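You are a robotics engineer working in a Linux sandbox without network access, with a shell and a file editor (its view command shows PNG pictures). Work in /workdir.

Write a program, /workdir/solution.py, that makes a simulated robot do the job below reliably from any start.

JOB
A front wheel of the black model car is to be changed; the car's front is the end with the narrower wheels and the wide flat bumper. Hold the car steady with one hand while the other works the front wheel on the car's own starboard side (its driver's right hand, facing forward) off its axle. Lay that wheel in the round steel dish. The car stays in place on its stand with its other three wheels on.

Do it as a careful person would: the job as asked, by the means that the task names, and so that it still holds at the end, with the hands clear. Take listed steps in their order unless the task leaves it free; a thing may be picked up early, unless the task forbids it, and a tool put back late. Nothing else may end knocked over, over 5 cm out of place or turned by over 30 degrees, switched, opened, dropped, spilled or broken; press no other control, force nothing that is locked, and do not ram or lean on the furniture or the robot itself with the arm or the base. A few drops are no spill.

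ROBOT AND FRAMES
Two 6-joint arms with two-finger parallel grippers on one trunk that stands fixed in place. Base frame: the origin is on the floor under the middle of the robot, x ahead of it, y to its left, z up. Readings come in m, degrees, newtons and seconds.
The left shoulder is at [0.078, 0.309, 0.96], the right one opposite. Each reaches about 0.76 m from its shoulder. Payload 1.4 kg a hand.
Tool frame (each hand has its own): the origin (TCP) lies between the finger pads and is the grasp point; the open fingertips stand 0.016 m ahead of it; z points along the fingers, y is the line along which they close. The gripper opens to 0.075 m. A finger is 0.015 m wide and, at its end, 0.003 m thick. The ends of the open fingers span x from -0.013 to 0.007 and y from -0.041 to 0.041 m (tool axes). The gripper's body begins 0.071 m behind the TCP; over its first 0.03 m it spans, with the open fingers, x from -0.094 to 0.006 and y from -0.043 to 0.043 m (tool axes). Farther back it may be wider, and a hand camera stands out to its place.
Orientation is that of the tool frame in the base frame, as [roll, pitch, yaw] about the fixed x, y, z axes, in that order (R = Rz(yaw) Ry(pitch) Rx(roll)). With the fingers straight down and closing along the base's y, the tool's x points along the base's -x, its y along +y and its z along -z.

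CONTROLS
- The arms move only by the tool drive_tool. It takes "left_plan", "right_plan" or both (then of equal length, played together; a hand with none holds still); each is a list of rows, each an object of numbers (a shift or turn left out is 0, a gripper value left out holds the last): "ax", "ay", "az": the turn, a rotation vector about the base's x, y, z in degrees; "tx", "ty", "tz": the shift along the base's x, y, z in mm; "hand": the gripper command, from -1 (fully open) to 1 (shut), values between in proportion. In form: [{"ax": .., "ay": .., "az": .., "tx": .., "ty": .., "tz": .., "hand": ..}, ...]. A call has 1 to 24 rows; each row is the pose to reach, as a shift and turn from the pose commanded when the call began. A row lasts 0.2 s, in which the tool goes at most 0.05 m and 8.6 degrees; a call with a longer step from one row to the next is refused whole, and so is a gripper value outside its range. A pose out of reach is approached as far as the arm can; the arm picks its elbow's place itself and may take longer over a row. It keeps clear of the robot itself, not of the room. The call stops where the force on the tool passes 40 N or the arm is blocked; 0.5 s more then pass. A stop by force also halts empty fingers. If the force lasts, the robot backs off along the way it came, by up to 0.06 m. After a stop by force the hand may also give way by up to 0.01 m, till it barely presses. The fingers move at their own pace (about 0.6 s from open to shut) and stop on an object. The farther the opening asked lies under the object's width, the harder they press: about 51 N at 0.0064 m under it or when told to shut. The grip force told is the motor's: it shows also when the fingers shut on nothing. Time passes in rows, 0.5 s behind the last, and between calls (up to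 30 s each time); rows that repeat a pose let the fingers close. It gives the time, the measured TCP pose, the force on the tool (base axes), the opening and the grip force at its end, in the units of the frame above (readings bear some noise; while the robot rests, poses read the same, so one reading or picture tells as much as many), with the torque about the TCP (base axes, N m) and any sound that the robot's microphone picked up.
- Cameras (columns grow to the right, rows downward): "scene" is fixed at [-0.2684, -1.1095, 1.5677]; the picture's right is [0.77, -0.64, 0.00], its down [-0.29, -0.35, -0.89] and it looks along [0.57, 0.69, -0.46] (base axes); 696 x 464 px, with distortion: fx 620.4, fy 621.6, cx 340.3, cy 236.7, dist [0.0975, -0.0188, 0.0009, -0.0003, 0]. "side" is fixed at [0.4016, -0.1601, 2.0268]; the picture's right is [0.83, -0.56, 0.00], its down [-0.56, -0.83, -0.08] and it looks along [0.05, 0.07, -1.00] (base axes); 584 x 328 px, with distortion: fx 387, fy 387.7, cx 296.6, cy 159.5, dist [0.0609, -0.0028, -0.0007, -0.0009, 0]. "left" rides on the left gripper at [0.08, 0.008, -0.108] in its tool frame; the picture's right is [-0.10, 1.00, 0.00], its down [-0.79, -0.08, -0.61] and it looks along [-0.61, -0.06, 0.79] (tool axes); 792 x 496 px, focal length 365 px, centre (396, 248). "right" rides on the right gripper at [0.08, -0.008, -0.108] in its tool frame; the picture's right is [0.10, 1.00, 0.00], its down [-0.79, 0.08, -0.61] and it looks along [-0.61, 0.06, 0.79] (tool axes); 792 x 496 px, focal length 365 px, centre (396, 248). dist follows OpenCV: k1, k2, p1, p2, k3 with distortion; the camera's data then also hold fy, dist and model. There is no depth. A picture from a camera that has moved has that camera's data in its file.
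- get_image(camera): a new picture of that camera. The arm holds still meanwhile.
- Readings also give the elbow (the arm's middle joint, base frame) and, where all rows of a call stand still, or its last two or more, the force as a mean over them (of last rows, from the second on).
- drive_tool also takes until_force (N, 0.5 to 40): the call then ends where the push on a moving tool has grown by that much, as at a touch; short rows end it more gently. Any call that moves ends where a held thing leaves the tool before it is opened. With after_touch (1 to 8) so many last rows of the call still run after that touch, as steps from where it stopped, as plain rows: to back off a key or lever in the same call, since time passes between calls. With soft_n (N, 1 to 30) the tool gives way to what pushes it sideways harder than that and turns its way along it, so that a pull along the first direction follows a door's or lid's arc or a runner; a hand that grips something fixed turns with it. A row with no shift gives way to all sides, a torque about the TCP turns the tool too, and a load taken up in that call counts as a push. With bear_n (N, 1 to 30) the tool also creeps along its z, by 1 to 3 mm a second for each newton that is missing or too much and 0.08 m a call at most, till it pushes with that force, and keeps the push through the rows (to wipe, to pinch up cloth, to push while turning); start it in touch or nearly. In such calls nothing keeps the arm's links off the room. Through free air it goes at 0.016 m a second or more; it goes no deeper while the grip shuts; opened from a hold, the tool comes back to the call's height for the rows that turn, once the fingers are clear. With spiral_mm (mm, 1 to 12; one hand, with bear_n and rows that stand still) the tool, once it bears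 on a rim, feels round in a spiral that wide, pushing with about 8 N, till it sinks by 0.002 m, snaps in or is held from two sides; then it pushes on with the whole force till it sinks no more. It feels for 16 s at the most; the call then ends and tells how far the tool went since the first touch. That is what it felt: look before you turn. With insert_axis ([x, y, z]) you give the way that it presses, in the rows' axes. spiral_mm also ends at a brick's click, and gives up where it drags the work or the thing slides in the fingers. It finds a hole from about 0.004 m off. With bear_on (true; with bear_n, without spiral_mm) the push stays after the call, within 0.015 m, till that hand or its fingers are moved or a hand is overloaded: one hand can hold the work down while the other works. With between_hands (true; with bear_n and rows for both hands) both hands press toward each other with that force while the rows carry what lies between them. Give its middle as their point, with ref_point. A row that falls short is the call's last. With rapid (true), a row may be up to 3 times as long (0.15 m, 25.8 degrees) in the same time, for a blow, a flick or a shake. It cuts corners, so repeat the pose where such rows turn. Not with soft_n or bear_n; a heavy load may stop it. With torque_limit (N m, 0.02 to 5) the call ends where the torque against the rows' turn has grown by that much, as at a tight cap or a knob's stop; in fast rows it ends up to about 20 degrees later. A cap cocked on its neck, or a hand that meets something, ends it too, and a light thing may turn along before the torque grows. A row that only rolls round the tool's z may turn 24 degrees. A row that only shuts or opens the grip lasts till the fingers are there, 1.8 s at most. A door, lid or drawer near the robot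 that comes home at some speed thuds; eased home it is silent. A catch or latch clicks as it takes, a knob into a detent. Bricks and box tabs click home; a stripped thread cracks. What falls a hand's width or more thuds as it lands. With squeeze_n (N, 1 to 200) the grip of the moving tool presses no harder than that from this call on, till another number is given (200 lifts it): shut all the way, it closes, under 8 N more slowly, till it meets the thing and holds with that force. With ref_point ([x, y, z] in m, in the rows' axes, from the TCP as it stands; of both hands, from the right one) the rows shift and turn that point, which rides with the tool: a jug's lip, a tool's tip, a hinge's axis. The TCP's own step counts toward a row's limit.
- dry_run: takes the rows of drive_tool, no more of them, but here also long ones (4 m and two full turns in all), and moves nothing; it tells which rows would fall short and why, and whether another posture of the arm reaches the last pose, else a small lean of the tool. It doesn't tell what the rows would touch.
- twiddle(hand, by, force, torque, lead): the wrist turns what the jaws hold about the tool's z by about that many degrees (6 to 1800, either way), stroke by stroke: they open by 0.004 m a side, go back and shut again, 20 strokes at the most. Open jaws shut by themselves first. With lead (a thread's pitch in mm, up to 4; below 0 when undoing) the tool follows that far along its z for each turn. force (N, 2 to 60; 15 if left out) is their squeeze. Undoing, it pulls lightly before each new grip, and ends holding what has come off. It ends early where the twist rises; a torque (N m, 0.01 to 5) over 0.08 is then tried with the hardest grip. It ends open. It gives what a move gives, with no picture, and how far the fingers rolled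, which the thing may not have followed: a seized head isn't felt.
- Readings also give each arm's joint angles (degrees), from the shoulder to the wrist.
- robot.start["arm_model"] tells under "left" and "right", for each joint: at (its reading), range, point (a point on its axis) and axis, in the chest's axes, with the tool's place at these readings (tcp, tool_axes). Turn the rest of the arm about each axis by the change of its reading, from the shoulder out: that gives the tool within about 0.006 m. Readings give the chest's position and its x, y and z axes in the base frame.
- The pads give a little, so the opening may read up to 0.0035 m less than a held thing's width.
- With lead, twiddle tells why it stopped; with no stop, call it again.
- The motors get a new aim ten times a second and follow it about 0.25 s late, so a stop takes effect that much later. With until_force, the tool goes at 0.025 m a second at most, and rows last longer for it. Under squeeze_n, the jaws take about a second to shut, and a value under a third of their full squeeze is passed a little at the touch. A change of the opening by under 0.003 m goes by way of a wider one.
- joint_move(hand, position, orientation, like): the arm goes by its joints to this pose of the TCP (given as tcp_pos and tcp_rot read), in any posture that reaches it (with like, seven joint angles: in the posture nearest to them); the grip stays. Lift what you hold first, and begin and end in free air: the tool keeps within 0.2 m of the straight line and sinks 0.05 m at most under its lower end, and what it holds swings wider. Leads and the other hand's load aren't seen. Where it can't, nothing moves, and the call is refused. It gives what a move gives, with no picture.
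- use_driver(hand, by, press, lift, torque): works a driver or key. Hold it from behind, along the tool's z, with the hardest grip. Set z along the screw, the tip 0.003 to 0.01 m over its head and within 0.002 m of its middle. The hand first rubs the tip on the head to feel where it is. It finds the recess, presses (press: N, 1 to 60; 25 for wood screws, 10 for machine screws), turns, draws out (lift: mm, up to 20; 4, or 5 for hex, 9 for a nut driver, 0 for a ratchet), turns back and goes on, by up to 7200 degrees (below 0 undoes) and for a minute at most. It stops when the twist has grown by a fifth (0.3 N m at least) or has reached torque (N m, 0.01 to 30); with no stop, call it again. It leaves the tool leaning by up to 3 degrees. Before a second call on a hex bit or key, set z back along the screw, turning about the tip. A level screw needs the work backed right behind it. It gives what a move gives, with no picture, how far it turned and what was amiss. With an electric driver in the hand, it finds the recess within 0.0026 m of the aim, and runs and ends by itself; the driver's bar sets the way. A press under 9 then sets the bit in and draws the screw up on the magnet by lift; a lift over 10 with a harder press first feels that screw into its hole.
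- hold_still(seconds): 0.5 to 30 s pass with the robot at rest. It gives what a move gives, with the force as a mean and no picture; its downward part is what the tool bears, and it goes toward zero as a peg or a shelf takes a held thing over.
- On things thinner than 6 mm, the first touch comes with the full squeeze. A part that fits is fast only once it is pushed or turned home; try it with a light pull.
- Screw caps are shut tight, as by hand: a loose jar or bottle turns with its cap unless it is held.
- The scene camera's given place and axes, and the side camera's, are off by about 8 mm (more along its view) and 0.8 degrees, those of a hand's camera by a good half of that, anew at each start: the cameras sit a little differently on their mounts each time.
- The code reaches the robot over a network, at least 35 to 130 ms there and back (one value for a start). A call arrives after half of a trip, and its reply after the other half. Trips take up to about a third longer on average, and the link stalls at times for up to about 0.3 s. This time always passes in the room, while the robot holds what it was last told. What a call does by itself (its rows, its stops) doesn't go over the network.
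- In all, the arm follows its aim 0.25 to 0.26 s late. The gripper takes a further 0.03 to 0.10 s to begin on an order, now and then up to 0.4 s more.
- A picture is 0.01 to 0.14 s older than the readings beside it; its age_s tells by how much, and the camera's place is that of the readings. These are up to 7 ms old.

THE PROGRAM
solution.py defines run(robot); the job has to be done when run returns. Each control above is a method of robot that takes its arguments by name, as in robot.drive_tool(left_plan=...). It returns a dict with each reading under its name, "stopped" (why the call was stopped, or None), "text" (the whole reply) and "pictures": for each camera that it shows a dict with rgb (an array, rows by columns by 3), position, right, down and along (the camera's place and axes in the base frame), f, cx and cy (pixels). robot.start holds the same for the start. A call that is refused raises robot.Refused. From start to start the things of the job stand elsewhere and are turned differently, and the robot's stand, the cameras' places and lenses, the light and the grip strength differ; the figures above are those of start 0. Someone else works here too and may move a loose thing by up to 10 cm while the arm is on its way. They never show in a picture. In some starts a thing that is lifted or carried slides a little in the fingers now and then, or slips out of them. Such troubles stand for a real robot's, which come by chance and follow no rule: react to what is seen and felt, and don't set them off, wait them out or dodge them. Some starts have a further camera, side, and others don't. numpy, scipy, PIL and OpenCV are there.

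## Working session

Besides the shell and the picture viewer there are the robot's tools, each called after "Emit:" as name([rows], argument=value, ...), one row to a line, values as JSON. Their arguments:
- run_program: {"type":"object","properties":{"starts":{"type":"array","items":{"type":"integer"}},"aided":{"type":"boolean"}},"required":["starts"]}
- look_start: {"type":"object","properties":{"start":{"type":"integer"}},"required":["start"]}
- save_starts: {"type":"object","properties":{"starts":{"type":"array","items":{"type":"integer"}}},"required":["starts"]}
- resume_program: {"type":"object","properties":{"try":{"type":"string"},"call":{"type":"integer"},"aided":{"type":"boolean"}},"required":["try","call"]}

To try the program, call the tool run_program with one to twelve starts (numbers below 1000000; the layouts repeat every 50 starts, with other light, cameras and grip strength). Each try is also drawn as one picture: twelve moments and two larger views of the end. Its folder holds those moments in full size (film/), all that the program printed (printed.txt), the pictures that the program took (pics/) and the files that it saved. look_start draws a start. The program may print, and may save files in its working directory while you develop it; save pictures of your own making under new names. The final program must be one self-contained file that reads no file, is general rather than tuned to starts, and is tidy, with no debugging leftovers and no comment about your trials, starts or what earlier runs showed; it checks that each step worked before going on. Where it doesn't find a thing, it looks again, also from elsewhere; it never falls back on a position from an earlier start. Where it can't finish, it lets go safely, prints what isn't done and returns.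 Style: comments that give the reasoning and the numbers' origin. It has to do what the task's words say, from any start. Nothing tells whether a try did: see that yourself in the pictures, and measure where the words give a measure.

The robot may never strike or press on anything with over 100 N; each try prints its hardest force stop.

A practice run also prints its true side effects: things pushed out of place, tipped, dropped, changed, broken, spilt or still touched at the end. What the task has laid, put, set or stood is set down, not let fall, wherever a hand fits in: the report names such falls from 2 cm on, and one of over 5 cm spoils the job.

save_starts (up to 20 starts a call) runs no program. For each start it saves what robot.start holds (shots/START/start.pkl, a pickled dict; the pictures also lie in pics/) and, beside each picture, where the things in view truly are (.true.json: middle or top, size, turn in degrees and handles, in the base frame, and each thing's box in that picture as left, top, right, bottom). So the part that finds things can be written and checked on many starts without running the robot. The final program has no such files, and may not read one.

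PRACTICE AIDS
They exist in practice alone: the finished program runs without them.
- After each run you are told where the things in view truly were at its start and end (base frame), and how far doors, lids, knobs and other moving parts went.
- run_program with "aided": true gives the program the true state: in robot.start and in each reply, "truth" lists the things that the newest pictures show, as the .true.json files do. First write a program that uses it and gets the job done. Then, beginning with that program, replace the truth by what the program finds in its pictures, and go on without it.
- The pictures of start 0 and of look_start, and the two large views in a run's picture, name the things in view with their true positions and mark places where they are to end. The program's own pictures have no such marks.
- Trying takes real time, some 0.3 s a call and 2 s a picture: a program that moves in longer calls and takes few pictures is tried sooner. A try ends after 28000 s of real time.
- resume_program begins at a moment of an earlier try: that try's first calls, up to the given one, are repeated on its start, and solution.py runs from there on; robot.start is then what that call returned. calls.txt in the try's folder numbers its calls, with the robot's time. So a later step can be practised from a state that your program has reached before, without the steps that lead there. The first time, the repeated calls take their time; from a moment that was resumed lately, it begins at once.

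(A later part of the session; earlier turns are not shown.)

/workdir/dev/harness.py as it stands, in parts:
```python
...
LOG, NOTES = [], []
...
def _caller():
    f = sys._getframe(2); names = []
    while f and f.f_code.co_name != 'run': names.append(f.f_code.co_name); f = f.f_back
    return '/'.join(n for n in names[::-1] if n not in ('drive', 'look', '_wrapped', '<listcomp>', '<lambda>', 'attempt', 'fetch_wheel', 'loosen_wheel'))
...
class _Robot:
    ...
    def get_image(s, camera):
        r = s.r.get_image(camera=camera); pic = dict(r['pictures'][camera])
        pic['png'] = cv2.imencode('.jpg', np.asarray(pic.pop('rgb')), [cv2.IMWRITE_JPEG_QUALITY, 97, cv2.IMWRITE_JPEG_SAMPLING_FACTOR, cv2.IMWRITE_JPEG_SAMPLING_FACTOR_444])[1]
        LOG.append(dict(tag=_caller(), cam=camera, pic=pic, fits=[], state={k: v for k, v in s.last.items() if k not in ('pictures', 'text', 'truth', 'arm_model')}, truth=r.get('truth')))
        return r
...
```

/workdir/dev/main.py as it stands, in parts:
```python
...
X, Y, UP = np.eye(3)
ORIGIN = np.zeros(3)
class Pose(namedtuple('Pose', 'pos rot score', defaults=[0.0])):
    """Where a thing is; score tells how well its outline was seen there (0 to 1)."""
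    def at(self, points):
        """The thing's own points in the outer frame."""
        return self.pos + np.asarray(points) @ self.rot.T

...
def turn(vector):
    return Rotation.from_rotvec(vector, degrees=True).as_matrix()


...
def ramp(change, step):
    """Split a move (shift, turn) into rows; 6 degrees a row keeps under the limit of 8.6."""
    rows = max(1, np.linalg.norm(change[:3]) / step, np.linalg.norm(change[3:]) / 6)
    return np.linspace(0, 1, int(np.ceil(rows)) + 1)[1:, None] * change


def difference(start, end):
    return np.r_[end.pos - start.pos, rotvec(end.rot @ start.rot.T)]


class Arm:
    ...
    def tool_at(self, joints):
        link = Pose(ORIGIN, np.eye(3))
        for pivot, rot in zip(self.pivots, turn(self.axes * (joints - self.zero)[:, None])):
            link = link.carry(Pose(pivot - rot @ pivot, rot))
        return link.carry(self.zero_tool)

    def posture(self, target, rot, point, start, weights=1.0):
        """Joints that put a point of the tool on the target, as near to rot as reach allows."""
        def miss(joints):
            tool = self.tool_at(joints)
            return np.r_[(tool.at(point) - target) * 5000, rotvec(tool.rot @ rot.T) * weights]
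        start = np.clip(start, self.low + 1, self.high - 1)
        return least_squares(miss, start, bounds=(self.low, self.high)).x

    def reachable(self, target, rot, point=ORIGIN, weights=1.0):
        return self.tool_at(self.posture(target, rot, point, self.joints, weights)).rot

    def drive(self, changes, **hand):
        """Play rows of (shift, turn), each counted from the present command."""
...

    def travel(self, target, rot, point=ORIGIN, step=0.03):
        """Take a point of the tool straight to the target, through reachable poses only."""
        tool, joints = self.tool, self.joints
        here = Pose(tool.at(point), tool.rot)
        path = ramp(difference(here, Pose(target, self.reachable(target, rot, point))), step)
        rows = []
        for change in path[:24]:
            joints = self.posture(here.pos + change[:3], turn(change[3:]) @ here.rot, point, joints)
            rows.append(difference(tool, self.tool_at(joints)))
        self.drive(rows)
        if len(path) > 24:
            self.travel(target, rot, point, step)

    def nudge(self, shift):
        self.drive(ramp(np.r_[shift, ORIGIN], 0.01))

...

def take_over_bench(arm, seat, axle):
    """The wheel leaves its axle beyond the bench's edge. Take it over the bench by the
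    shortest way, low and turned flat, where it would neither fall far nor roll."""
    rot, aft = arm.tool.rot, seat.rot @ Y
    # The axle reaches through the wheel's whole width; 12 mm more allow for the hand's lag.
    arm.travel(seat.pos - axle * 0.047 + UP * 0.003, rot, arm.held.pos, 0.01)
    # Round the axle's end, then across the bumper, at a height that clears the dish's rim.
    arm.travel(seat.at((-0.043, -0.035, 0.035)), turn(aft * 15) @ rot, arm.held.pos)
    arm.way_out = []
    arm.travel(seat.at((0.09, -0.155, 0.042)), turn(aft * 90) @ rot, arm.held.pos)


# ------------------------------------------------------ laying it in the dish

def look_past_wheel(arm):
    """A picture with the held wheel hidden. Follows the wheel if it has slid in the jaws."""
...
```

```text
truly, at the end (base frame, m): model car middle [0.585, 0.119, 0.936], turned -90.0 degrees; right front axle middle [0.473, 0.002, 0.896], turned to 6.5 degrees (shut 0.0, open 360.0); steel parts dish middle [0.559, -0.386, 0.871], turned -175.0 degrees; pack A connector middle [0.493, 0.133, 0.907], turned to -0.0 degrees (shut 0.0, open 40.0); right battery plug middle [0.495, 0.109, 0.907], turned 4.0 degrees; right rear battery strap middle [0.493, 0.182, 0.896], turned -90.0 degrees; red battery lead middle [0.495, 0.078, 0.908]; black battery lead middle [0.501, 0.078, 0.909]; battery pack middle [0.488, 0.147, 0.9], turned -86.0 degrees; right front battery strap middle [0.499, 0.089, 0.895], turned -90.0 degrees; rear wheel middle [0.462, 0.293, 0.901], turned -86.0 degrees; pinion gear middle [0.524, 0.217, 0.91], turned to 37.6 degrees (shut 0.0, open 360.0); car power switch middle [0.54, 0.086, 0.915], slid to 0.0 (shut 0.0, open 0.004); spur gear middle [0.518, 0.25, 0.906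], turned to -13.0 degrees (shut 0.0, open 360.0); right steering knuckle middle [0.484, 0.002, 0.896], turned to 0.0 degrees (shut -14.0, open 14.0); cooling fan middle [0.572, 0.135, 0.916], turned to 0.0 degrees (shut 0.0, open 360.0)
truly, parts that move: right front axle turns from 0 (shut) to 360 (open) degrees: -0 at the start, -0 to 6.7 on the way, 6.5 at the end; right steering knuckle turns from -14 (shut) to 14 (open) degrees: 0 at the start, -0.2 to 0 on the way, 0 at the end; pliers handle turns from 0 (shut) to 32 (open) degrees: 0 at the start, 0 to 0 on the way, 0 at the end; right body post turns from -90 (shut) to 90 (open) degrees: -0 at the start, -0 to -0 on the way, 0 at the end; pack A connector turns from 0 (shut) to 40 (open) degrees: -0 at the start, -0 to -0 on the way, -0 at the end; pinion gear turns from 0 (shut) to 360 (open) degrees: -0 at the start, -0 to 37.6 on the way, 37.6 at the end; spur gear turns from 0 (shut) to 360 (open) degrees: 0 at the start, -13 to 0 on the way, -13 at the end; car power switch slides from 0 (shut) to 4 (open) mm: 0 at the start, 0 to 0 on the way, 0 at the end
The starboard front wheel is off the car and lies in the dish.

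start 402: the program ran to its end; ended at 99 s after 71 calls; force stops 0; side effects: none; picture: runs/054_start402/film.png
truly, at the start (base frame, m): model car middle [0.534, 0.019, 0.936], turned -90.0 degrees; right front axle middle [0.422, -0.097, 0.896], turned to -0.0 degrees (shut 0.0, open 360.0); steel parts dish middle [0.513, -0.467, 0.871], turned -146.0 degrees; front wheel middle [0.428, -0.097, 0.896], turned -86.0 degrees; rear wheel middle [0.412, 0.194, 0.901], turned -86.0 degrees; pliers middle [0.446, -0.227, 0.857], turned -153.0 degrees; right rear battery strap middle [0.443, 0.083, 0.896], turned -90.0 degrees; body clip middle [0.481, -0.146, 0.914], turned -65.0 degrees; pack A connector middle [0.443, 0.034, 0.907], turned to -0.0 degrees (shut 0.0, open 40.0); right body post middle [0.485, -0.145, 0.909], turned to -0.0 degrees (shut -90.0, open 90.0); right battery plug middle [0.444, 0.01, 0.907], turned 3.0 degrees; battery pack middle [0.438, 0.048, 0.9], turned -87.0 degrees; pliers handle middle [0.439, -0.258, 0.858], turned to 0.0 degrees (shut 0.0, open 32.0); pinion gear middle [0.473, 0.118, 0.91], turned to -0.0 degrees (shut 0.0, open 360.0); spur gear middle [0.468, 0.151, 0.906], turned to 0.0 degrees (shut 0.0, open 360.0); red battery lead middle [0.444, -0.021, 0.908]
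truly, at the end (base frame, m): model car middle [0.535, 0.019, 0.936], turned -90.0 degrees; right front axle middle [0.423, -0.098, 0.896], turned to 3.4 degrees (shut 0.0, open 360.0); steel parts dish middle [0.513, -0.467, 0.871], turned -146.0 degrees; rear wheel middle [0.412, 0.193, 0.901], turned -86.0 degrees; spur gear middle [0.468, 0.15, 0.906], turned to -6.8 degrees (shut 0.0, open 360.0); pinion gear middle [0.474, 0.117, 0.91], turned to 19.7 degrees (shut 0.0, open 360.0); right rear battery strap middle [0.443, 0.082, 0.896], turned -90.0 degrees; pack A connector middle [0.443, 0.033, 0.907], turned to -0.0 degrees (shut 0.0, open 40.0); battery pack middle [0.439, 0.047, 0.9], turned -86.0 degrees; right battery plug middle [0.445, 0.009, 0.907], turned 4.0 degrees; red battery lead middle [0.445, -0.022, 0.907]; right front battery strap middle [0.449, -0.011, 0.895], turned -90.0 degrees; black battery lead middle [0.451, -0.022, 0.909]; front wheel middle [0.515, -0.466, 0.881], turned -173.0 degrees; car power switch middle [0.491, -0.014, 0.915], slid to 0.0 (shut 0.0, open 0.004); pliers handle middle [0.439, -0.258, 0.858], turned to 0.0 degrees (shut 0.0, open 32.0)
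truly, parts that move: right front axle turns from 0 (shut) to 360 (open) degrees: -0 at the start, -0 to 3.7 on the way, 3.4 at the end; pack A connector turns from 0 (shut) to 40 (open) degrees: -0 at the start, -0 to -0 on the way, -0 at the end; right body post turns from -90 (shut) to 90 (open) degrees: -0 at the start, -0 to -0 on the way, 0 at the end; pliers handle turns from 0 (shut) to 32 (open) degrees: 0 at the start, 0 to 0 on the way, 0 at the end; pinion gear turns from 0 (shut) to 360 (open) degrees: -0 at the start, -0 to 19.7 on the way, 19.7 at the end; spur gear turns from 0 (shut) to 360 (open) degrees: 0 at the start, -6.8 to 0 on the way, -6.8 at the end; cooling fan turns from 0 (shut) to 360 (open) degrees: 0 at the start, 0 to 0 on the way, 0 at the end; car power switch slides from 0 (shut) to 4 (open) mm: 0 at the start, 0 to 0 on the way, 0 at the end
The starboard front wheel is off the car and lies in the dish.

start 403: the program ran to its end; ended at 456 s after 220 calls; force stops 0; side effects: wheel front right on the floor; picture: runs/054_start403/film.png
truly, at the start (base frame, m): model car middle [0.584, 0.069, 0.936], turned -90.0 degrees; right front axle middle [0.472, -0.047, 0.896], turned to -0.0 degrees (shut 0.0, open 360.0); steel parts dish middle [0.603, -0.398, 0.871], turned -8.0 degrees; front wheel middle [0.478, -0.047, 0.896], turned -86.0 degrees; right steering knuckle middle [0.484, -0.047, 0.896], turned to 0.0 degrees (shut -14.0, open 14.0); pliers middle [0.496, -0.177, 0.857], turned -153.0 degrees; body clip middle [0.531, -0.096, 0.914], turned -65.0 degrees; red battery lead middle [0.494, 0.029, 0.908]; pliers handle middle [0.489, -0.208, 0.858], turned to 0.0 degrees (shut 0.0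, open 32.0); right body post middle [0.535, -0.095, 0.909], turned to -0.0 degrees (shut -90.0, open 90.0); black battery lead middle [0.5, 0.029, 0.909]; right front battery strap middle [0.499, 0.04, 0.895], turned -90.0 degrees; right battery plug middle [0.494, 0.06, 0.907], turned 3.0 degrees; rear wheel middle [0.462, 0.244, 0.901], turned -86.0 degrees; pack A connector middle [0.493, 0.084, 0.907], turned to -0.0 degrees (shut 0.0, open 40.0); battery pack middle [0.488, 0.098, 0.9], turned -87.0 degrees
truly, at the end (base frame, m): model car middle [0.585, 0.069, 0.936], turned -90.0 degrees; right front axle middle [0.473, -0.049, 0.896], turned to -0.1 degrees (shut 0.0, open 360.0); steel parts dish middle [0.603, -0.398, 0.871], turned -8.0 degrees; right rear axle middle [0.458, 0.242, 0.901], turned to -0.1 degrees (shut 0.0, open 360.0); rear wheel middle [0.462, 0.242, 0.901], turned -86.0 degrees; right rear battery strap middle [0.493, 0.131, 0.896], turned -90.0 degrees; pack A connector middle [0.493, 0.083, 0.907], turned to -0.0 degrees (shut 0.0, open 40.0); pinion gear middle [0.524, 0.167, 0.91], turned to -0.8 degrees (shut 0.0, open 360.0); spur gear middle [0.518, 0.2, 0.906], turned to 0.3 degrees (shut 0.0, open 360.0); right battery plug middle [0.495, 0.058, 0.907], turned 4.0 degrees; battery pack middle [0.489, 0.097, 0.9], turned -86.0 degrees; red battery lead middle [0.495, 0.028, 0.908]; right front battery strap middle [0.499, 0.039, 0.895], turned -90.0 degrees; black battery lead middle [0.501, 0.028, 0.909]; car power switch middle [0.541, 0.036, 0.915], slid to 0.0 (shut 0.0, open 0.004); cooling fan middle [0.573, 0.085, 0.916], turned to -0.0 degrees (shut 0.0, open 360.0)
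truly, parts that move: right front axle turns from 0 (shut) to 360 (open) degrees: -0 at the start, -0.1 to 0.4 on the way, -0.1 at the end; right steering knuckle turns from -14 (shut) to 14 (open) degrees: 0 at the start, 0 to 0.1 on the way, -0 at the end; pliers handle turns from 0 (shut) to 32 (open) degrees: 0 at the start, 0 to 0 on the way, 0 at the end; right body post turns from -90 (shut) to 90 (open) degrees: -0 at the start, -0 to -0 on the way, -0 at the end; pack A connector turns from 0 (shut) to 40 (open) degrees: -0 at the start, -0 to -0 on the way, -0 at the end; spur gear turns from 0 (shut) to 360 (open) degrees: 0 at the start, 0 to 0.3 on the way, 0.3 at the end; pinion gear turns from 0 (shut) to 360 (open) degrees: -0 at the start, -0.8 to -0 on the way, -0.8 at the end; right rear axle turns from 0 (shut) to 360 (open) degrees: -0 at the start, -0.1 to -0 on the way, -0.1 at the end
Setback: the right arm was stopped: stopped in row 3 (right hand): the held thing left the tool; the commanded pose is now the measured one.
Setback: the wheel is not to be seen.
Setback: the wheel is not to be seen.
Setback: the wheel is not to be seen.
Setback: the wheel is not to be seen.
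Setback: the wheel is not to be seen.
Setback: the wheel is not to be seen.
Not done: the wheel is off the car, but not in the dish.
```

```bash
cd /workdir && for s in 449 403; do echo == $s; ls runs/054_start$s | head; grep -n "left the tool" runs/054_start$s/calls.txt | cut -c1-250; sed -n 34,58p runs/054_start$s/calls.txt | cut -c1-220; done; cat dev/harness.py | head -80; cat dev/drop.py
```

```text
== 449
calls.txt
film
film.png
pics
printed.txt
solution.py
34 49.1 s drive_tool
35 49.9 s drive_tool
36 50.7 s drive_tool
37 50.8 s get_image
38 52.2 s drive_tool
39 53.0 s drive_tool
40 53.8 s drive_tool
41 54.6 s drive_tool
42 54.7 s get_image
43 56.3 s drive_tool
44 57.7 s drive_tool
45 57.8 s get_image
46 58.6 s drive_tool
47 59.4 s drive_tool
48 60.5 s drive_tool
49 62.0 s drive_tool
50 64.1 s drive_tool
51 65.7 s drive_tool
52 66.9 s drive_tool
53 69.3 s drive_tool
54 70.8 s drive_tool
55 72.3 s drive_tool
56 74.9 s drive_tool
57 78.5 s drive_tool
58 78.5 s get_image
== 403
calls.txt
film
film.png
pics
printed.txt
solution.py
34 47.2 s drive_tool
35 48.6 s drive_tool
36 49.4 s drive_tool
37 50.2 s drive_tool
38 50.3 s get_image
39 51.6 s drive_tool
40 52.5 s drive_tool
41 53.2 s drive_tool
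42 54.0 s drive_tool
43 54.1 s get_image
44 55.7 s drive_tool
45 57.0 s drive_tool
46 57.1 s get_image
47 57.9 s drive_tool
48 59.0 s drive_tool
49 60.0 s drive_tool
50 61.6 s drive_tool
51 63.7 s drive_tool
52 65.3 s drive_tool
53 66.6 s drive_tool
54 68.7 s drive_tool
55 70.1 s drive_tool
56 71.8 s drive_tool
57 74.5 s drive_tool
58 77.9 s drive_tool


# ---- development harness
import pickle, sys, traceback
_run = run
LOG, NOTES = [], []
_NAMES = {id(v): k for k, v in dict(WHEEL=WHEEL, LOOSE_WHEEL=LOOSE_WHEEL, CAR=CAR, NOSE=NOSE, DISH=DISH).items()}
def _caller():
    f = sys._getframe(2); names = []
    while f and f.f_code.co_name != 'run': names.append(f.f_code.co_name); f = f.f_back
    return '/'.join(n for n in names[::-1] if n not in ('drive', 'look', '_wrapped', '<listcomp>', '<lambda>', 'attempt', 'fetch_wheel', 'loosen_wheel'))
def _meddle(s, kw, who): return kw
class _Robot:
    def __init__(s, r): s.r, s.start, s.Refused, s.last, s.T = r, r.start, r.Refused, r.start, {}
    def drive_tool(s, **kw):
        kw = _meddle(s, kw, _caller())
        r = s.last = s.r.drive_tool(**kw); side = list(kw)[0].split('_')[0]; who = _caller()
        short = [r[k] for k in r if 'reach' in k]; row = kw[side + '_plan'][-1]
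        NOTES.append('%.1f %s %s d%s -> %s F%s w%.4f q%s %s' % (r['t'], side[0], who, [round(row[k]) for k in ('tx', 'ty', 'tz')], r[side + '_tcp_pos'], r[side + '_contact_force'], r[side + '_width'], [round(x) for x in r[side + '_joint angles']], r.get('heard', '') + (' L%s' % r['left_tcp_pos'] if side == 'right' and ('pull' in who or 'take_over' in who) else '')))
        if short or r['stopped'] or r.get('heard', 'pop') != 'pop': print('!!', r['t'], side, who, str(short)[:130], r['stopped'], r.get('heard')); NOTES.append('!! %s %s' % (short, r['stopped']))
        return r
    def get_image(s, camera):
        r = s.r.get_image(camera=camera); pic = dict(r['pictures'][camera])
        pic['png'] = cv2.imencode('.jpg', np.asarray(pic.pop('rgb')), [cv2.IMWRITE_JPEG_QUALITY, 97, cv2.IMWRITE_JPEG_SAMPLING_FACTOR, cv2.IMWRITE_JPEG_SAMPLING_FACTOR_444])[1]
        LOG.append(dict(tag=_caller(), cam=camera, pic=pic, fits=[], state={k: v for k, v in s.last.items() if k not in ('pictures', 'text', 'truth', 'arm_model')}, truth=r.get('truth')))
        return r
_depth = [0]
def _spy(name):
    inner = getattr(View, name)
    def _wrapped(self, model, pose, *a):
        _depth[0] += 1; out = inner(self, model, pose, *a); _depth[0] -= 1
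        if not _depth[0]:
            LOG[-1]['mount'] = (self.pos - LOG[-1]['pic']['position']) @ self.axes
            LOG[-1]['fits'].append((_NAMES.get(id(model)), tuple(pose), tuple(out), name, a))
            NOTES.append('    #%d %s %s %s %.2f d%s r%s' % (len(LOG) - 1, LOG[-1]['tag'], _NAMES.get(id(model)), out.pos.round(4), out.score, ((out.pos - pose.pos) * 1000).round(), rotvec(out.rot).round(1)))
        return out
    setattr(View, name, _wrapped)
_spy('refine'); _spy('search')
def run(robot):
    np.set_printoptions(precision=4, suppress=True)
    try: _run(_Robot(robot))
    finally:
        pickle.dump(LOG, open('log.pkl', 'wb')); open('notes.txt', 'w').write('\n'.join(NOTES) + '\n')

def _meddle(s, kw, who):
    dish = [t for t in s.start['truth'] if 'dish' in t['name']][0]
    key = int(round(dish['centre'][0] * 1000))
    where, frac = min({697: (0, 0.35), 688: (0, 0.5), 655: (0, 0.65), 679: (0, 0.8), 578: (0, 1.0), 567: (1, 0.35), 553: (1, 0.7), 474: (1, 0.7)}.items(), key=lambda kv: abs(kv[0] - key))[1]
    rows = kw.get('right_plan', [])
    if ['take_over_bench', 'sight_dish/bring_over'][where] in who and (len(rows) > 8 if where else rows[-1]['tx'] > 100) and not hasattr(s, 'dropped'):
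        s.dropped = True
        k = int(round(len(rows) * frac)); print('drop', where, 'at', k, 'of', len(rows))
        s.r.drive_tool(right_plan=rows[:k] + [dict(rows[k - 1], hand=-1)] * 4)
        return dict(right_plan=[dict(tx=0, ty=0, tz=0, hand=1)] * 4)
    return kw
```

View /workdir/runs/054_start449/film.png

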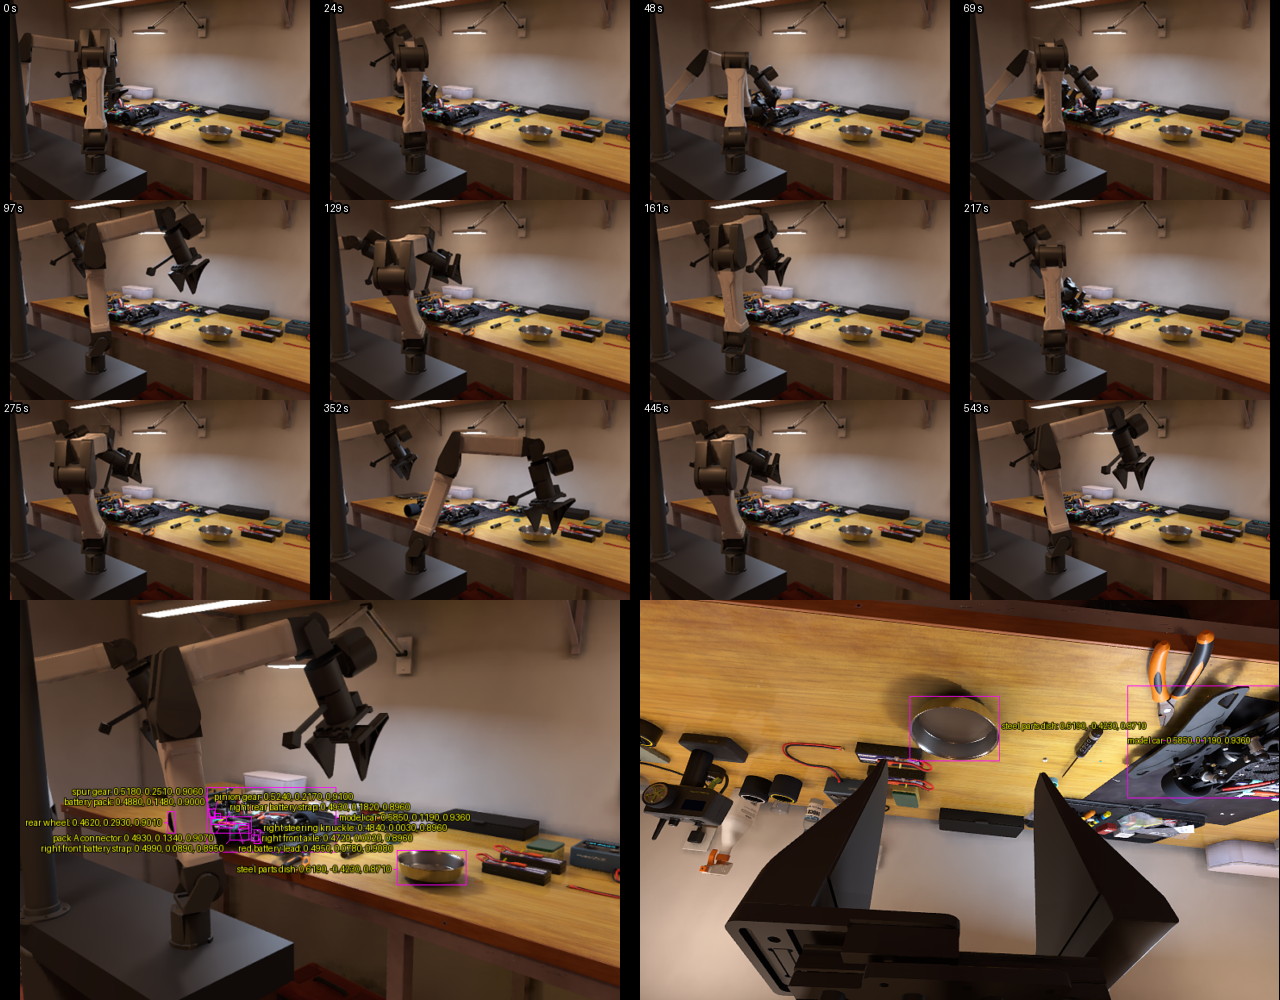

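```bash
cd /workdir && cat dev/main.py dev/harness.py > solution.py && cat >> solution.py <<'E'

ATTEMPTS = 1
_drive = _Robot.drive_tool
def _drive2(s, **kw):
    r = _drive(s, **kw)
    who = _caller()
    if 'take_over' in who:
        NOTES.append('TEXT ' + r['text'][:900].replace('\n', ' | '))
        for c in ('right', 'left'):
            q = s.r.get_image(camera=c) if r['stopped'] else None
            if q: cv2.imwrite('stop_%s.png' % c, np.asarray(q['pictures'][c]['rgb'])[..., ::-1])
        NOTES.append('TRUTH %s' % [(t['name'], t.get('centre')) for t in r.get('truth', []) if 'front wheel' in t['name'] or 'front axle' in t['name']])
    return r
_Robot.drive_tool = _drive2
E
```

```text
(no output)
```

Emit:
run_program(starts=[449,403], aided=true)

```text
start 449: the program ran to its end; ended at 98 s after 72 calls; force stops 0; side effects: none; picture: runs/055_start449/film.png
truly, at the start (base frame, m): model car middle [0.584, 0.119, 0.936], turned -90.0 degrees; right front axle middle [0.472, 0.003, 0.896], turned to -0.0 degrees (shut 0.0, open 360.0); steel parts dish middle [0.619, -0.423, 0.871], turned -104.0 degrees; pack A connector middle [0.493, 0.134, 0.907], turned to -0.0 degrees (shut 0.0, open 40.0); right rear battery strap middle [0.493, 0.183, 0.896], turned -90.0 degrees; right battery plug middle [0.494, 0.11, 0.907], turned 4.0 degrees; battery pack middle [0.488, 0.148, 0.9], turned -86.0 degrees; red battery lead middle [0.494, 0.079, 0.908]; right front battery strap middle [0.499, 0.09, 0.895], turned -90.0 degrees; black battery lead middle [0.5, 0.079, 0.909]; rear wheel middle [0.462, 0.294, 0.901], turned -86.0 degrees; pinion gear middle [0.523, 0.218, 0.91], turned to -0.0 degrees (shut 0.0, open 360.0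); front wheel middle [0.478, 0.003, 0.896], turned -86.0 degrees; spur gear middle [0.518, 0.251, 0.906], turned to 0.0 degrees (shut 0.0, open 360.0); right steering knuckle middle [0.484, 0.003, 0.896], turned to 0.0 degrees (shut -14.0, open 14.0); pliers middle [0.496, -0.127, 0.857], turned -153.0 degrees
truly, at the end (base frame, m): model car middle [0.584, 0.119, 0.936], turned -90.0 degrees; right front axle middle [0.472, 0.002, 0.896], turned to 4.6 degrees (shut 0.0, open 360.0); steel parts dish middle [0.619, -0.423, 0.871], turned -104.0 degrees; pack A connector middle [0.493, 0.134, 0.907], turned to -0.0 degrees (shut 0.0, open 40.0); right battery plug middle [0.494, 0.109, 0.907], turned 3.0 degrees; right rear battery strap middle [0.493, 0.182, 0.896], turned -90.0 degrees; red battery lead middle [0.494, 0.078, 0.908]; black battery lead middle [0.5, 0.078, 0.909]; battery pack middle [0.488, 0.148, 0.9], turned -87.0 degrees; right front battery strap middle [0.499, 0.089, 0.895], turned -90.0 degrees; rear wheel middle [0.462, 0.293, 0.901], turned -86.0 degrees; pinion gear middle [0.524, 0.217, 0.91], turned to 26.8 degrees (shut 0.0, open 360.0); car power switch middle [0.54, 0.086, 0.915], slid to 0.0 (shut 0.0, open 0.004); spur gear middle [0.518, 0.251, 0.906], turned to -9.3 degrees (shut 0.0, open 360.0); right steering knuckle middle [0.484, 0.003, 0.896], turned to -0.3 degrees (shut -14.0, open 14.0); cooling fan middle [0.572, 0.135, 0.916], turned to 0.0 degrees (shut 0.0, open 360.0)
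truly, parts that move: right front axle turns from 0 (shut) to 360 (open) degrees: -0 at the start, -0 to 4.8 on the way, 4.6 at the end; pack A connector turns from 0 (shut) to 40 (open) degrees: -0 at the start, -0 to -0 on the way, -0 at the end; pinion gear turns from 0 (shut) to 360 (open) degrees: -0 at the start, -0 to 26.8 on the way, 26.8 at the end; spur gear turns from 0 (shut) to 360 (open) degrees: 0 at the start, -9.3 to 0 on the way, -9.3 at the end; right steering knuckle turns from -14 (shut) to 14 (open) degrees: 0 at the start, -0.3 to 0 on the way, -0.3 at the end; pliers handle turns from 0 (shut) to 32 (open) degrees: 0 at the start, 0 to 0 on the way, 0 at the end; cooling fan turns from 0 (shut) to 360 (open) degrees: 0 at the start, 0 to 0 on the way, 0 at the end; right body post turns from -90 (shut) to 90 (open) degrees: -0 at the start, -0 to -0 on the way, 0 at the end
The starboard front wheel is off the car and lies in the dish.

start 403: the program ran to its end; ended at 94 s after 70 calls; force stops 0; side effects: none; picture: runs/055_start403/film.png
truly, at the start (base frame, m): model car middle [0.584, 0.069, 0.936], turned -90.0 degrees; right front axle middle [0.472, -0.047, 0.896], turned to -0.0 degrees (shut 0.0, open 360.0); steel parts dish middle [0.603, -0.398, 0.871], turned -8.0 degrees; front wheel middle [0.478, -0.047, 0.896], turned -86.0 degrees; right steering knuckle middle [0.484, -0.047, 0.896], turned to 0.0 degrees (shut -14.0, open 14.0); pliers middle [0.496, -0.177, 0.857], turned -153.0 degrees; body clip middle [0.531, -0.096, 0.914], turned -65.0 degrees; red battery lead middle [0.494, 0.029, 0.908]; pliers handle middle [0.489, -0.208, 0.858], turned to 0.0 degrees (shut 0.0, open 32.0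); right body post middle [0.535, -0.095, 0.909], turned to -0.0 degrees (shut -90.0, open 90.0); black battery lead middle [0.5, 0.029, 0.909]; right front battery strap middle [0.499, 0.04, 0.895], turned -90.0 degrees; right battery plug middle [0.494, 0.06, 0.907], turned 3.0 degrees; rear wheel middle [0.462, 0.244, 0.901], turned -86.0 degrees; pack A connector middle [0.493, 0.084, 0.907], turned to -0.0 degrees (shut 0.0, open 40.0); battery pack middle [0.488, 0.098, 0.9], turned -87.0 degrees
truly, at the end (base frame, m): model car middle [0.585, 0.069, 0.936], turned -90.0 degrees; right front axle middle [0.472, -0.048, 0.896], turned to 3.0 degrees (shut 0.0, open 360.0); steel parts dish middle [0.603, -0.398, 0.871], turned -8.0 degrees; rear wheel middle [0.462, 0.243, 0.901], turned -86.0 degrees; right rear battery strap middle [0.493, 0.132, 0.896], turned -90.0 degrees; pack A connector middle [0.493, 0.084, 0.907], turned to -0.0 degrees (shut 0.0, open 40.0); pinion gear middle [0.523, 0.167, 0.91], turned to 17.2 degrees (shut 0.0, open 360.0); right battery plug middle [0.494, 0.059, 0.907], turned 4.0 degrees; spur gear middle [0.518, 0.201, 0.906], turned to -5.9 degrees (shut 0.0, open 360.0); battery pack middle [0.488, 0.098, 0.9], turned -86.0 degrees; red battery lead middle [0.494, 0.028, 0.908]; black battery lead middle [0.501, 0.028, 0.909]; right front battery strap middle [0.499, 0.039, 0.895], turned -90.0 degrees; car power switch middle [0.54, 0.036, 0.915], slid to 0.0 (shut 0.0, open 0.004); cooling fan middle [0.572, 0.085, 0.916], turned to 0.0 degrees (shut 0.0, open 360.0); right steering knuckle middle [0.484, -0.047, 0.896], turned to -0.1 degrees (shut -14.0, open 14.0)
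truly, parts that move: right front axle turns from 0 (shut) to 360 (open) degrees: -0 at the start, -0 to 3.2 on the way, 3 at the end; right steering knuckle turns from -14 (shut) to 14 (open) degrees: 0 at the start, -0.1 to 0 on the way, -0.1 at the end; pliers handle turns from 0 (shut) to 32 (open) degrees: 0 at the start, 0 to 0 on the way, 0 at the end; right body post turns from -90 (shut) to 90 (open) degrees: -0 at the start, -0 to -0 on the way, 0 at the end; pack A connector turns from 0 (shut) to 40 (open) degrees: -0 at the start, -0 to -0 on the way, -0 at the end; spur gear turns from 0 (shut) to 360 (open) degrees: 0 at the start, -5.9 to 0 on the way, -5.9 at the end; pinion gear turns from 0 (shut) to 360 (open) degrees: -0 at the start, -0 to 17.2 on the way, 17.2 at the end; right rear axle turns from 0 (shut) to 360 (open) degrees: -0 at the start, -0 to -0 on the way, -0 at the end
The starboard front wheel is off the car and lies in the dish.
```

```bash
cd /workdir && cat > solution.py <<'E'
import numpy as np, cv2
def run(robot):
    s = robot.start
    print({k: s[k] for k in s if k in ('t','stopped','heard','right_tcp_pos','right_tcp_rot','right_contact_force','right_width','right_gripper_force')})
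    print([(t['name'], t.get('centre')) for t in s.get('truth', []) if 'front wheel' in t['name'] or 'front axle' in t['name']])
    for c in ('right', 'left'):
        q = robot.get_image(camera=c)
        cv2.imwrite('now_%s.png' % c, np.asarray(q['pictures'][c]['rgb'])[..., ::-1])
        print(c, [(t['name'], t.get('centre')) for t in q.get('truth', []) if 'front wheel' in t['name'] or 'front axle' in t['name']])
E
grep -n "take_over\|pull_wheel\|TRUTH" runs/055_start449/notes.txt runs/055_start403/notes.txt | cut -c1-240
```

```text
runs/055_start449/notes.txt:51:59.1 r pull_wheel/nudge/_drive2 d[-5, 0, 0] -> [0.4841, 0.0022, 0.8834] F[5.5, 2.3, 0.1] w0.0689 q[44, 34, 0, 127, -57, 126, 44]  L[0.5442, 0.0398, 0.9205]
runs/055_start449/notes.txt:52:59.9 r pull_wheel/nudge/_drive2 d[-5, 0, 0] -> [0.4777, 0.0025, 0.882] F[4.1, 1.7, -0.3] w0.0689 q[44, 34, 0, 129, -59, 127, 44] pop L[0.5444, 0.0397, 0.9204]
runs/055_start449/notes.txt:54:62.7 r take_over_bench/travel/_drive2 d[-40, 1, 4] -> [0.433, -0.0008, 0.8744] F[1.2, -0.3, -1.0] w0.0689 q[49, 30, 0, 136, -60, 131, 45]  L[0.543, 0.0382, 0.921]
runs/055_start449/notes.txt:56:TRUTH [('right front axle', [0.473, 0.002, 0.896]), ('front wheel', [0.427, 0.0, 0.887])]
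runs/055_start449/notes.txt:57:63.9 r take_over_bench/travel/_drive2 d[8, -32, 46] -> [0.4372, -0.0307, 0.9204] F[-1.4, 0.3, -5.9] w0.0689 q[43, 12, 0, 130, -22, 122, 54]  L[0.543, 0.0381, 0.921]
runs/055_start449/notes.txt:59:TRUTH [('right front axle', [0.473, 0.002, 0.896]), ('front wheel', [0.432, -0.027, 0.931])]
runs/055_start449/notes.txt:60:66.5 r take_over_bench/travel/_drive2 d[138, -123, 15] -> [0.5764, -0.1503, 0.9428] F[1.0, -0.3, 0.4] w0.0689 q[9, 54, 0, 38, 68, 80, 54]  L[0.5431, 0.0381, 0.921]
runs/055_start449/notes.txt:62:TRUTH [('right front axle', [0.473, 0.002, 0.896]), ('front wheel', [0.582, -0.147, 0.956])]
runs/055_start403/notes.txt:49:55.4 r pull_wheel/nudge/_drive2 d[-5, 0, 0] -> [0.4653, -0.0401, 0.9104] F[7.1, 3.9, -0.4] w0.0692 q[40, 22, 0, 138, -58, 120, 42]  L[0.5463, -0.0177, 0.9273]
runs/055_start403/notes.txt:50:56.1 r pull_wheel/nudge/_drive2 d[-5, 0, 0] -> [0.4587, -0.041, 0.909] F[5.1, 3.0, -0.5] w0.0692 q[40, 22, 0, 140, -60, 121, 42] pop L[0.5464, -0.0178, 0.927]
runs/055_start403/notes.txt:52:58.8 r take_over_bench/travel/_drive2 d[-40, -1, 4] -> [0.4154, -0.0437, 0.9025] F[3.4, 1.4, 0.0] w0.0692 q[45, 17, 0, 147, -59, 126, 43]  L[0.5448, -0.0197, 0.9281]
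runs/055_start403/notes.txt:54:TRUTH [('right front axle', [0.472, -0.048, 0.896]), ('front wheel', [0.428, -0.051, 0.888])]
runs/055_start403/notes.txt:55:60.0 r take_over_bench/travel/_drive2 d[7, -33, 45] -> [0.419, -0.0777, 0.9453] F[-4.2, -2.6, -3.5] w0.0688 q[37, -1, 0, 139, -19, 115, 50]  L[0.5448, -0.0198, 0.9281]
runs/055_start403/notes.txt:57:TRUTH [('right front axle', [0.472, -0.048, 0.896]), ('front wheel', [0.426, -0.083, 0.931])]
runs/055_start403/notes.txt:58:62.5 r take_over_bench/travel/_drive2 d[141, -116, 17] -> [0.5647, -0.1917, 0.9765] F[-13.7, -0.2, -4.3] w0.0686 q[5, 49, 0, 38, 73, 80, 47]  L[0.5448, -0.0197, 0.9282]
runs/055_start403/notes.txt:60:TRUTH [('right front axle', [0.472, -0.048, 0.896]), ('front wheel', [0.559, -0.194, 0.956])]
```

Emit:
resume_program(try="054_start449", call=50, aided=true)

```text
start 449: the program ran to its end; ended at 64 s after 2 calls; force stops 0; side effects: wheel front right on the floor; picture: runs/056_start449/film.png
truly, at the start (base frame, m): model car middle [0.584, 0.119, 0.936], turned -90.0 degrees; right front axle middle [0.472, 0.003, 0.896], turned to -0.0 degrees (shut 0.0, open 360.0); steel parts dish middle [0.619, -0.423, 0.871], turned -104.0 degrees; pack A connector middle [0.493, 0.134, 0.907], turned to -0.0 degrees (shut 0.0, open 40.0); right rear battery strap middle [0.493, 0.183, 0.896], turned -90.0 degrees; right battery plug middle [0.494, 0.11, 0.907], turned 4.0 degrees; battery pack middle [0.488, 0.148, 0.9], turned -86.0 degrees; red battery lead middle [0.494, 0.079, 0.908]; right front battery strap middle [0.499, 0.09, 0.895], turned -90.0 degrees; black battery lead middle [0.5, 0.079, 0.909]; rear wheel middle [0.462, 0.294, 0.901], turned -86.0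 degrees; pinion gear middle [0.523, 0.218, 0.91], turned to -0.0 degrees (shut 0.0, open 360.0); front wheel middle [0.478, 0.003, 0.896], turned -86.0 degrees; spur gear middle [0.518, 0.251, 0.906], turned to 0.0 degrees (shut 0.0, open 360.0); right steering knuckle middle [0.484, 0.003, 0.896], turned to 0.0 degrees (shut -14.0, open 14.0); pliers middle [0.496, -0.127, 0.857], turned -153.0 degrees
truly, at the end (base frame, m): model car middle [0.585, 0.119, 0.936], turned -90.0 degrees; right front axle middle [0.473, 0.002, 0.896], turned to 1.2 degrees (shut 0.0, open 360.0); steel parts dish middle [0.619, -0.423, 0.871], turned -104.0 degrees; car power switch middle [0.54, 0.086, 0.915], slid to 0.0 (shut 0.0, open 0.004); black battery lead middle [0.501, 0.078, 0.909]; red battery lead middle [0.495, 0.078, 0.907]; right steering knuckle middle [0.484, 0.002, 0.896], turned to -0.3 degrees (shut -14.0, open 14.0); right front battery strap middle [0.499, 0.089, 0.895], turned -90.0 degrees; right body post middle [0.537, -0.046, 0.909], turned to -0.0 degrees (shut -90.0, open 90.0); body clip middle [0.532, -0.047, 0.914], turned -65.0 degrees; right battery plug middle [0.495, 0.109, 0.907], turned 4.0 degrees; cooling fan middle [0.572, 0.135, 0.916], turned to -0.0 degrees (shut 0.0, open 360.0); car stand middle [0.572, 0.118, 0.863], turned -90.0 degrees; pack A connector middle [0.493, 0.134, 0.907], turned to -0.0 degrees (shut 0.0, open 40.0); left body post middle [0.627, -0.041, 0.909], turned to -0.0 degrees (shut -90.0, open 90.0); battery pack middle [0.488, 0.147, 0.9], turned -86.0 degrees
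truly, parts that move: right front axle turns from 0 (shut) to 360 (open) degrees: -0 at the start, -0 to 1.8 on the way, 1.2 at the end; pack A connector turns from 0 (shut) to 40 (open) degrees: -0 at the start, -0 to -0 on the way, -0 at the end; pinion gear turns from 0 (shut) to 360 (open) degrees: -0 at the start, -0 to -0 on the way, -0 at the end; spur gear turns from 0 (shut) to 360 (open) degrees: 0 at the start, 0 to 0 on the way, 0 at the end; right steering knuckle turns from -14 (shut) to 14 (open) degrees: 0 at the start, -0.3 to 0 on the way, -0.3 at the end; pliers handle turns from 0 (shut) to 32 (open) degrees: 0 at the start, 0 to 0 on the way, 0 at the end; cooling fan turns from 0 (shut) to 360 (open) degrees: 0 at the start, 0 to 0 on the way, -0 at the end; right body post turns from -90 (shut) to 90 (open) degrees: -0 at the start, -0 to -0 on the way, -0 at the end
{'stopped': 'stopped in row 3 (right hand): the held thing left the tool; the commanded pose is now the measured one', 't': 64.1, 'right_tcp_pos': [0.4397, -0.0299, 0.924], 'right_tcp_rot': [126.4, 45.2, 125.5], 'right_contact_force': [-0.2, 1.4, 0.1], 'right_width': 0.0, 'right_gripper_force': 38.6, 'heard': 'thud, thud, thud'}
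[('right front axle', [0.473, 0.002, 0.896])]
right [('right front axle', [0.473, 0.002, 0.896])]
left [('right front axle', [0.473, 0.002, 0.896])]
```

Emit:
resume_program(try="054_start449", call=51, aided=true)

```text
start 449: the program ran to its end; ended at 66 s after 2 calls; force stops 0; side effects: wheel front right on the floor; picture: runs/057_start449/film.png
truly, at the start (base frame, m): model car middle [0.584, 0.119, 0.936], turned -90.0 degrees; right front axle middle [0.472, 0.003, 0.896], turned to -0.0 degrees (shut 0.0, open 360.0); steel parts dish middle [0.619, -0.423, 0.871], turned -104.0 degrees; pack A connector middle [0.493, 0.134, 0.907], turned to -0.0 degrees (shut 0.0, open 40.0); right rear battery strap middle [0.493, 0.183, 0.896], turned -90.0 degrees; right battery plug middle [0.494, 0.11, 0.907], turned 4.0 degrees; battery pack middle [0.488, 0.148, 0.9], turned -86.0 degrees; red battery lead middle [0.494, 0.079, 0.908]; right front battery strap middle [0.499, 0.09, 0.895], turned -90.0 degrees; black battery lead middle [0.5, 0.079, 0.909]; rear wheel middle [0.462, 0.294, 0.901], turned -86.0 degrees; pinion gear middle [0.523, 0.218, 0.91], turned to -0.0 degrees (shut 0.0, open 360.0); front wheel middle [0.478, 0.003, 0.896], turned -86.0 degrees; spur gear middle [0.518, 0.251, 0.906], turned to 0.0 degrees (shut 0.0, open 360.0); right steering knuckle middle [0.484, 0.003, 0.896], turned to 0.0 degrees (shut -14.0, open 14.0); pliers middle [0.496, -0.127, 0.857], turned -153.0 degrees
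truly, at the end (base frame, m): model car middle [0.585, 0.119, 0.936], turned -90.0 degrees; right front axle middle [0.473, 0.002, 0.896], turned to 1.2 degrees (shut 0.0, open 360.0); steel parts dish middle [0.619, -0.423, 0.871], turned -104.0 degrees; car power switch middle [0.54, 0.086, 0.915], slid to 0.0 (shut 0.0, open 0.004); black battery lead middle [0.501, 0.078, 0.909]; red battery lead middle [0.495, 0.078, 0.907]; right steering knuckle middle [0.484, 0.002, 0.896], turned to -0.3 degrees (shut -14.0, open 14.0); right front battery strap middle [0.499, 0.089, 0.895], turned -90.0 degrees; right body post middle [0.537, -0.046, 0.909], turned to -0.0 degrees (shut -90.0, open 90.0); body clip middle [0.532, -0.047, 0.914], turned -65.0 degrees; right battery plug middle [0.495, 0.109, 0.907], turned 4.0 degrees; cooling fan middle [0.572, 0.135, 0.916], turned to -0.0 degrees (shut 0.0, open 360.0); car stand middle [0.572, 0.118, 0.863], turned -90.0 degrees; pack A connector middle [0.493, 0.134, 0.907], turned to -0.0 degrees (shut 0.0, open 40.0); left body post middle [0.627, -0.041, 0.909], turned to -0.0 degrees (shut -90.0, open 90.0); battery pack middle [0.488, 0.147, 0.9], turned -86.0 degrees
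truly, parts that move: right front axle turns from 0 (shut) to 360 (open) degrees: -0 at the start, -0 to 1.2 on the way, 1.2 at the end; pack A connector turns from 0 (shut) to 40 (open) degrees: -0 at the start, -0 to -0 on the way, -0 at the end; pinion gear turns from 0 (shut) to 360 (open) degrees: -0 at the start, -0 to -0 on the way, -0 at the end; spur gear turns from 0 (shut) to 360 (open) degrees: 0 at the start, 0 to 0 on the way, 0 at the end; right steering knuckle turns from -14 (shut) to 14 (open) degrees: 0 at the start, -0.3 to 0 on the way, -0.3 at the end; car power switch slides from 0 (shut) to 4 (open) mm: 0 at the start, 0 to 0 on the way, 0 at the end; right body post turns from -90 (shut) to 90 (open) degrees: -0 at the start, -0 to -0 on the way, -0 at the end; cooling fan turns from 0 (shut) to 360 (open) degrees: -0 at the start, -0 to -0 on the way, -0 at the end
{'stopped': None, 't': 65.7, 'right_tcp_pos': [0.4396, -0.0298, 0.9239], 'right_tcp_rot': [126.4, 45.2, 125.5], 'right_contact_force': [0.1, 0.2, 0.3], 'right_width': 0.0749, 'right_gripper_force': 0.1, 'heard': 'thud'}
[('right front axle', [0.473, 0.002, 0.896])]
right [('right front axle', [0.473, 0.002, 0.896])]
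left [('right front axle', [0.473, 0.002, 0.896])]
```

Emit:
resume_program(try="054_start403", call=52, aided=true)

```text
start 403: the program ran to its end; ended at 66 s after 2 calls; force stops 0; side effects: wheel front right on the floor; picture: runs/058_start403/film.png
truly, at the start (base frame, m): model car middle [0.584, 0.069, 0.936], turned -90.0 degrees; right front axle middle [0.472, -0.047, 0.896], turned to -0.0 degrees (shut 0.0, open 360.0); steel parts dish middle [0.603, -0.398, 0.871], turned -8.0 degrees; front wheel middle [0.478, -0.047, 0.896], turned -86.0 degrees; right steering knuckle middle [0.484, -0.047, 0.896], turned to 0.0 degrees (shut -14.0, open 14.0); pliers middle [0.496, -0.177, 0.857], turned -153.0 degrees; body clip middle [0.531, -0.096, 0.914], turned -65.0 degrees; red battery lead middle [0.494, 0.029, 0.908]; pliers handle middle [0.489, -0.208, 0.858], turned to 0.0 degrees (shut 0.0, open 32.0); right body post middle [0.535, -0.095, 0.909], turned to -0.0 degrees (shut -90.0, open 90.0); black battery lead middle [0.5, 0.029, 0.909]; right front battery strap middle [0.499, 0.04, 0.895], turned -90.0 degrees; right battery plug middle [0.494, 0.06, 0.907], turned 3.0 degrees; rear wheel middle [0.462, 0.244, 0.901], turned -86.0 degrees; pack A connector middle [0.493, 0.084, 0.907], turned to -0.0 degrees (shut 0.0, open 40.0); battery pack middle [0.488, 0.098, 0.9], turned -87.0 degrees
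truly, at the end (base frame, m): model car middle [0.585, 0.069, 0.936], turned -90.0 degrees; right front axle middle [0.473, -0.049, 0.896], turned to -0.1 degrees (shut 0.0, open 360.0); steel parts dish middle [0.603, -0.398, 0.871], turned -8.0 degrees; car power switch middle [0.541, 0.036, 0.915], slid to 0.0 (shut 0.0, open 0.004); black battery lead middle [0.501, 0.028, 0.909]; red battery lead middle [0.495, 0.028, 0.907]; right steering knuckle middle [0.485, -0.048, 0.896], turned to -0.0 degrees (shut -14.0, open 14.0); right front battery strap middle [0.5, 0.039, 0.895], turned -90.0 degrees; right body post middle [0.537, -0.096, 0.909], turned to -0.0 degrees (shut -90.0, open 90.0); body clip middle [0.533, -0.097, 0.914], turned -65.0 degrees; right battery plug middle [0.495, 0.058, 0.907], turned 4.0 degrees; body clip middle [0.626, -0.087, 0.914], turned -144.0 degrees; cooling fan middle [0.573, 0.085, 0.916], turned to -0.0 degrees (shut 0.0, open 360.0); car stand middle [0.572, 0.067, 0.863], turned -90.0 degrees; left body post middle [0.628, -0.091, 0.909], turned to 0.0 degrees (shut -90.0, open 90.0); pack A connector middle [0.493, 0.083, 0.907], turned to -0.0 degrees (shut 0.0, open 40.0)
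truly, parts that move: right front axle turns from 0 (shut) to 360 (open) degrees: -0 at the start, -0.1 to 0.4 on the way, -0.1 at the end; right steering knuckle turns from -14 (shut) to 14 (open) degrees: 0 at the start, 0 to 0.1 on the way, -0 at the end; pliers handle turns from 0 (shut) to 32 (open) degrees: 0 at the start, 0 to 0 on the way, 0 at the end; right body post turns from -90 (shut) to 90 (open) degrees: -0 at the start, -0 to -0 on the way, -0 at the end; pack A connector turns from 0 (shut) to 40 (open) degrees: -0 at the start, -0 to -0 on the way, -0 at the end; spur gear turns from 0 (shut) to 360 (open) degrees: 0 at the start, 0 to 0 on the way, 0 at the end; pinion gear turns from 0 (shut) to 360 (open) degrees: -0 at the start, -0 to -0 on the way, -0 at the end; cooling fan turns from 0 (shut) to 360 (open) degrees: 0 at the start, 0 to 0 on the way, -0 at the end
{'stopped': None, 't': 65.3, 'right_tcp_pos': [0.4224, -0.0765, 0.9483], 'right_tcp_rot': [127.1, 45.9, 129.0], 'right_contact_force': [0.7, 0.9, -0.7], 'right_width': 0.075, 'right_gripper_force': 0.0}
[('right front axle', [0.473, -0.049, 0.896])]
right [('right front axle', [0.473, -0.049, 0.896])]
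left [('right front axle', [0.473, -0.049, 0.896])]
```

```bash
cd /workdir && cat dev/ed.py && python - <<'E'
p='dev/main.py'
s=open(p).read()
a=s.index("    def travel(self"); b=s.index("    def nudge(self")
s=s[:a]+'''    def travel(self, target, rot, point=ORIGIN, step=0.03, via=()):
        """Take a point of the tool to the target, straight or by way of some poses. Each
        row is a pose that the arm can reach."""
        tool, joints = self.tool, self.joints
        stations = [Pose(tool.at(point), tool.rot), *via,
                    Pose(target, self.reachable(target, rot, point))]
        path = [Pose(start.pos + change[:3], turn(change[3:]) @ start.rot)
                for start, end in zip(stations, stations[1:])
                for change in ramp(difference(start, end), step)]
        rows = []
        for pose in path[:24]:
            joints = self.posture(pose.pos, pose.rot, point, joints)
            rows.append(difference(tool, self.tool_at(joints)))
        self.drive(rows)
        if len(path) > 24:
            self.travel(target, rot, point, step)

'''+s[b:]
a=s.index("def take_over_bench"); b=s.index("# ------------------------------------------------------ laying")
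s=s[:a]+'''def take_over_bench(arm, seat, axle):
    """The wheel leaves its axle beyond the bench's edge. Take it over the bench by the
    shortest way and without a halt, low and turned flat: there it would neither fall far
    nor roll."""
    rot, aft = arm.tool.rot, seat.rot @ Y
    # The axle reaches through the wheel's whole width; 12 mm more allow for the hand's lag.
    arm.travel(seat.pos - axle * 0.047 + UP * 0.003, rot, arm.held.pos, 0.01)
    arm.way_out = []
    # Round the axle's end, then across the bumper, at a height that clears the dish's rim.
    via = [Pose(seat.at((-0.043, -0.037, 0.037)), turn(aft * 10) @ rot),
           Pose(seat.at((0.07, -0.137, 0.040)), turn(aft * 33) @ rot)]
    arm.travel(seat.at((0.09, -0.155, 0.042)), turn(aft * 90) @ rot, arm.held.pos, 0.04, via)


'''+s[b:]
open(p,'w').write(s)
E
awk 'length>100' dev/main.py
cat > dev/look_over.py <<'E'

_drive = _Robot.drive_tool
def _drive2(s, **kw):
    r = _drive(s, **kw)
    if 'take_over' in _caller():
        print(len(kw['right_plan']), 'rows', r['t'], r['right_contact_force'], r['right_width'], [(t['name'], t.get('centre')) for t in r.get('truth', []) if 'front wheel' in t['name'] or 'front axle' in t['name']])
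    return r
_Robot.drive_tool = _drive2
E
cat dev/main.py dev/harness.py dev/look_over.py > solution.py
```

```text
class Ed:
    def __init__(s,p='/workdir/dev/main.py'): s.p=p; s.s=open(p).read()
    def rep(s,a,b):
        assert s.s.count(a)==1,(s.s.count(a),a); s.s=s.s.replace(a,b)
    def between(s,a,b,new):
        i=s.s.index(a); j=s.s.index(b,i) if b else len(s.s); s.s=s.s[:i]+new+s.s[j:]
    def save(s): open(s.p,'w').write(s.s)
```

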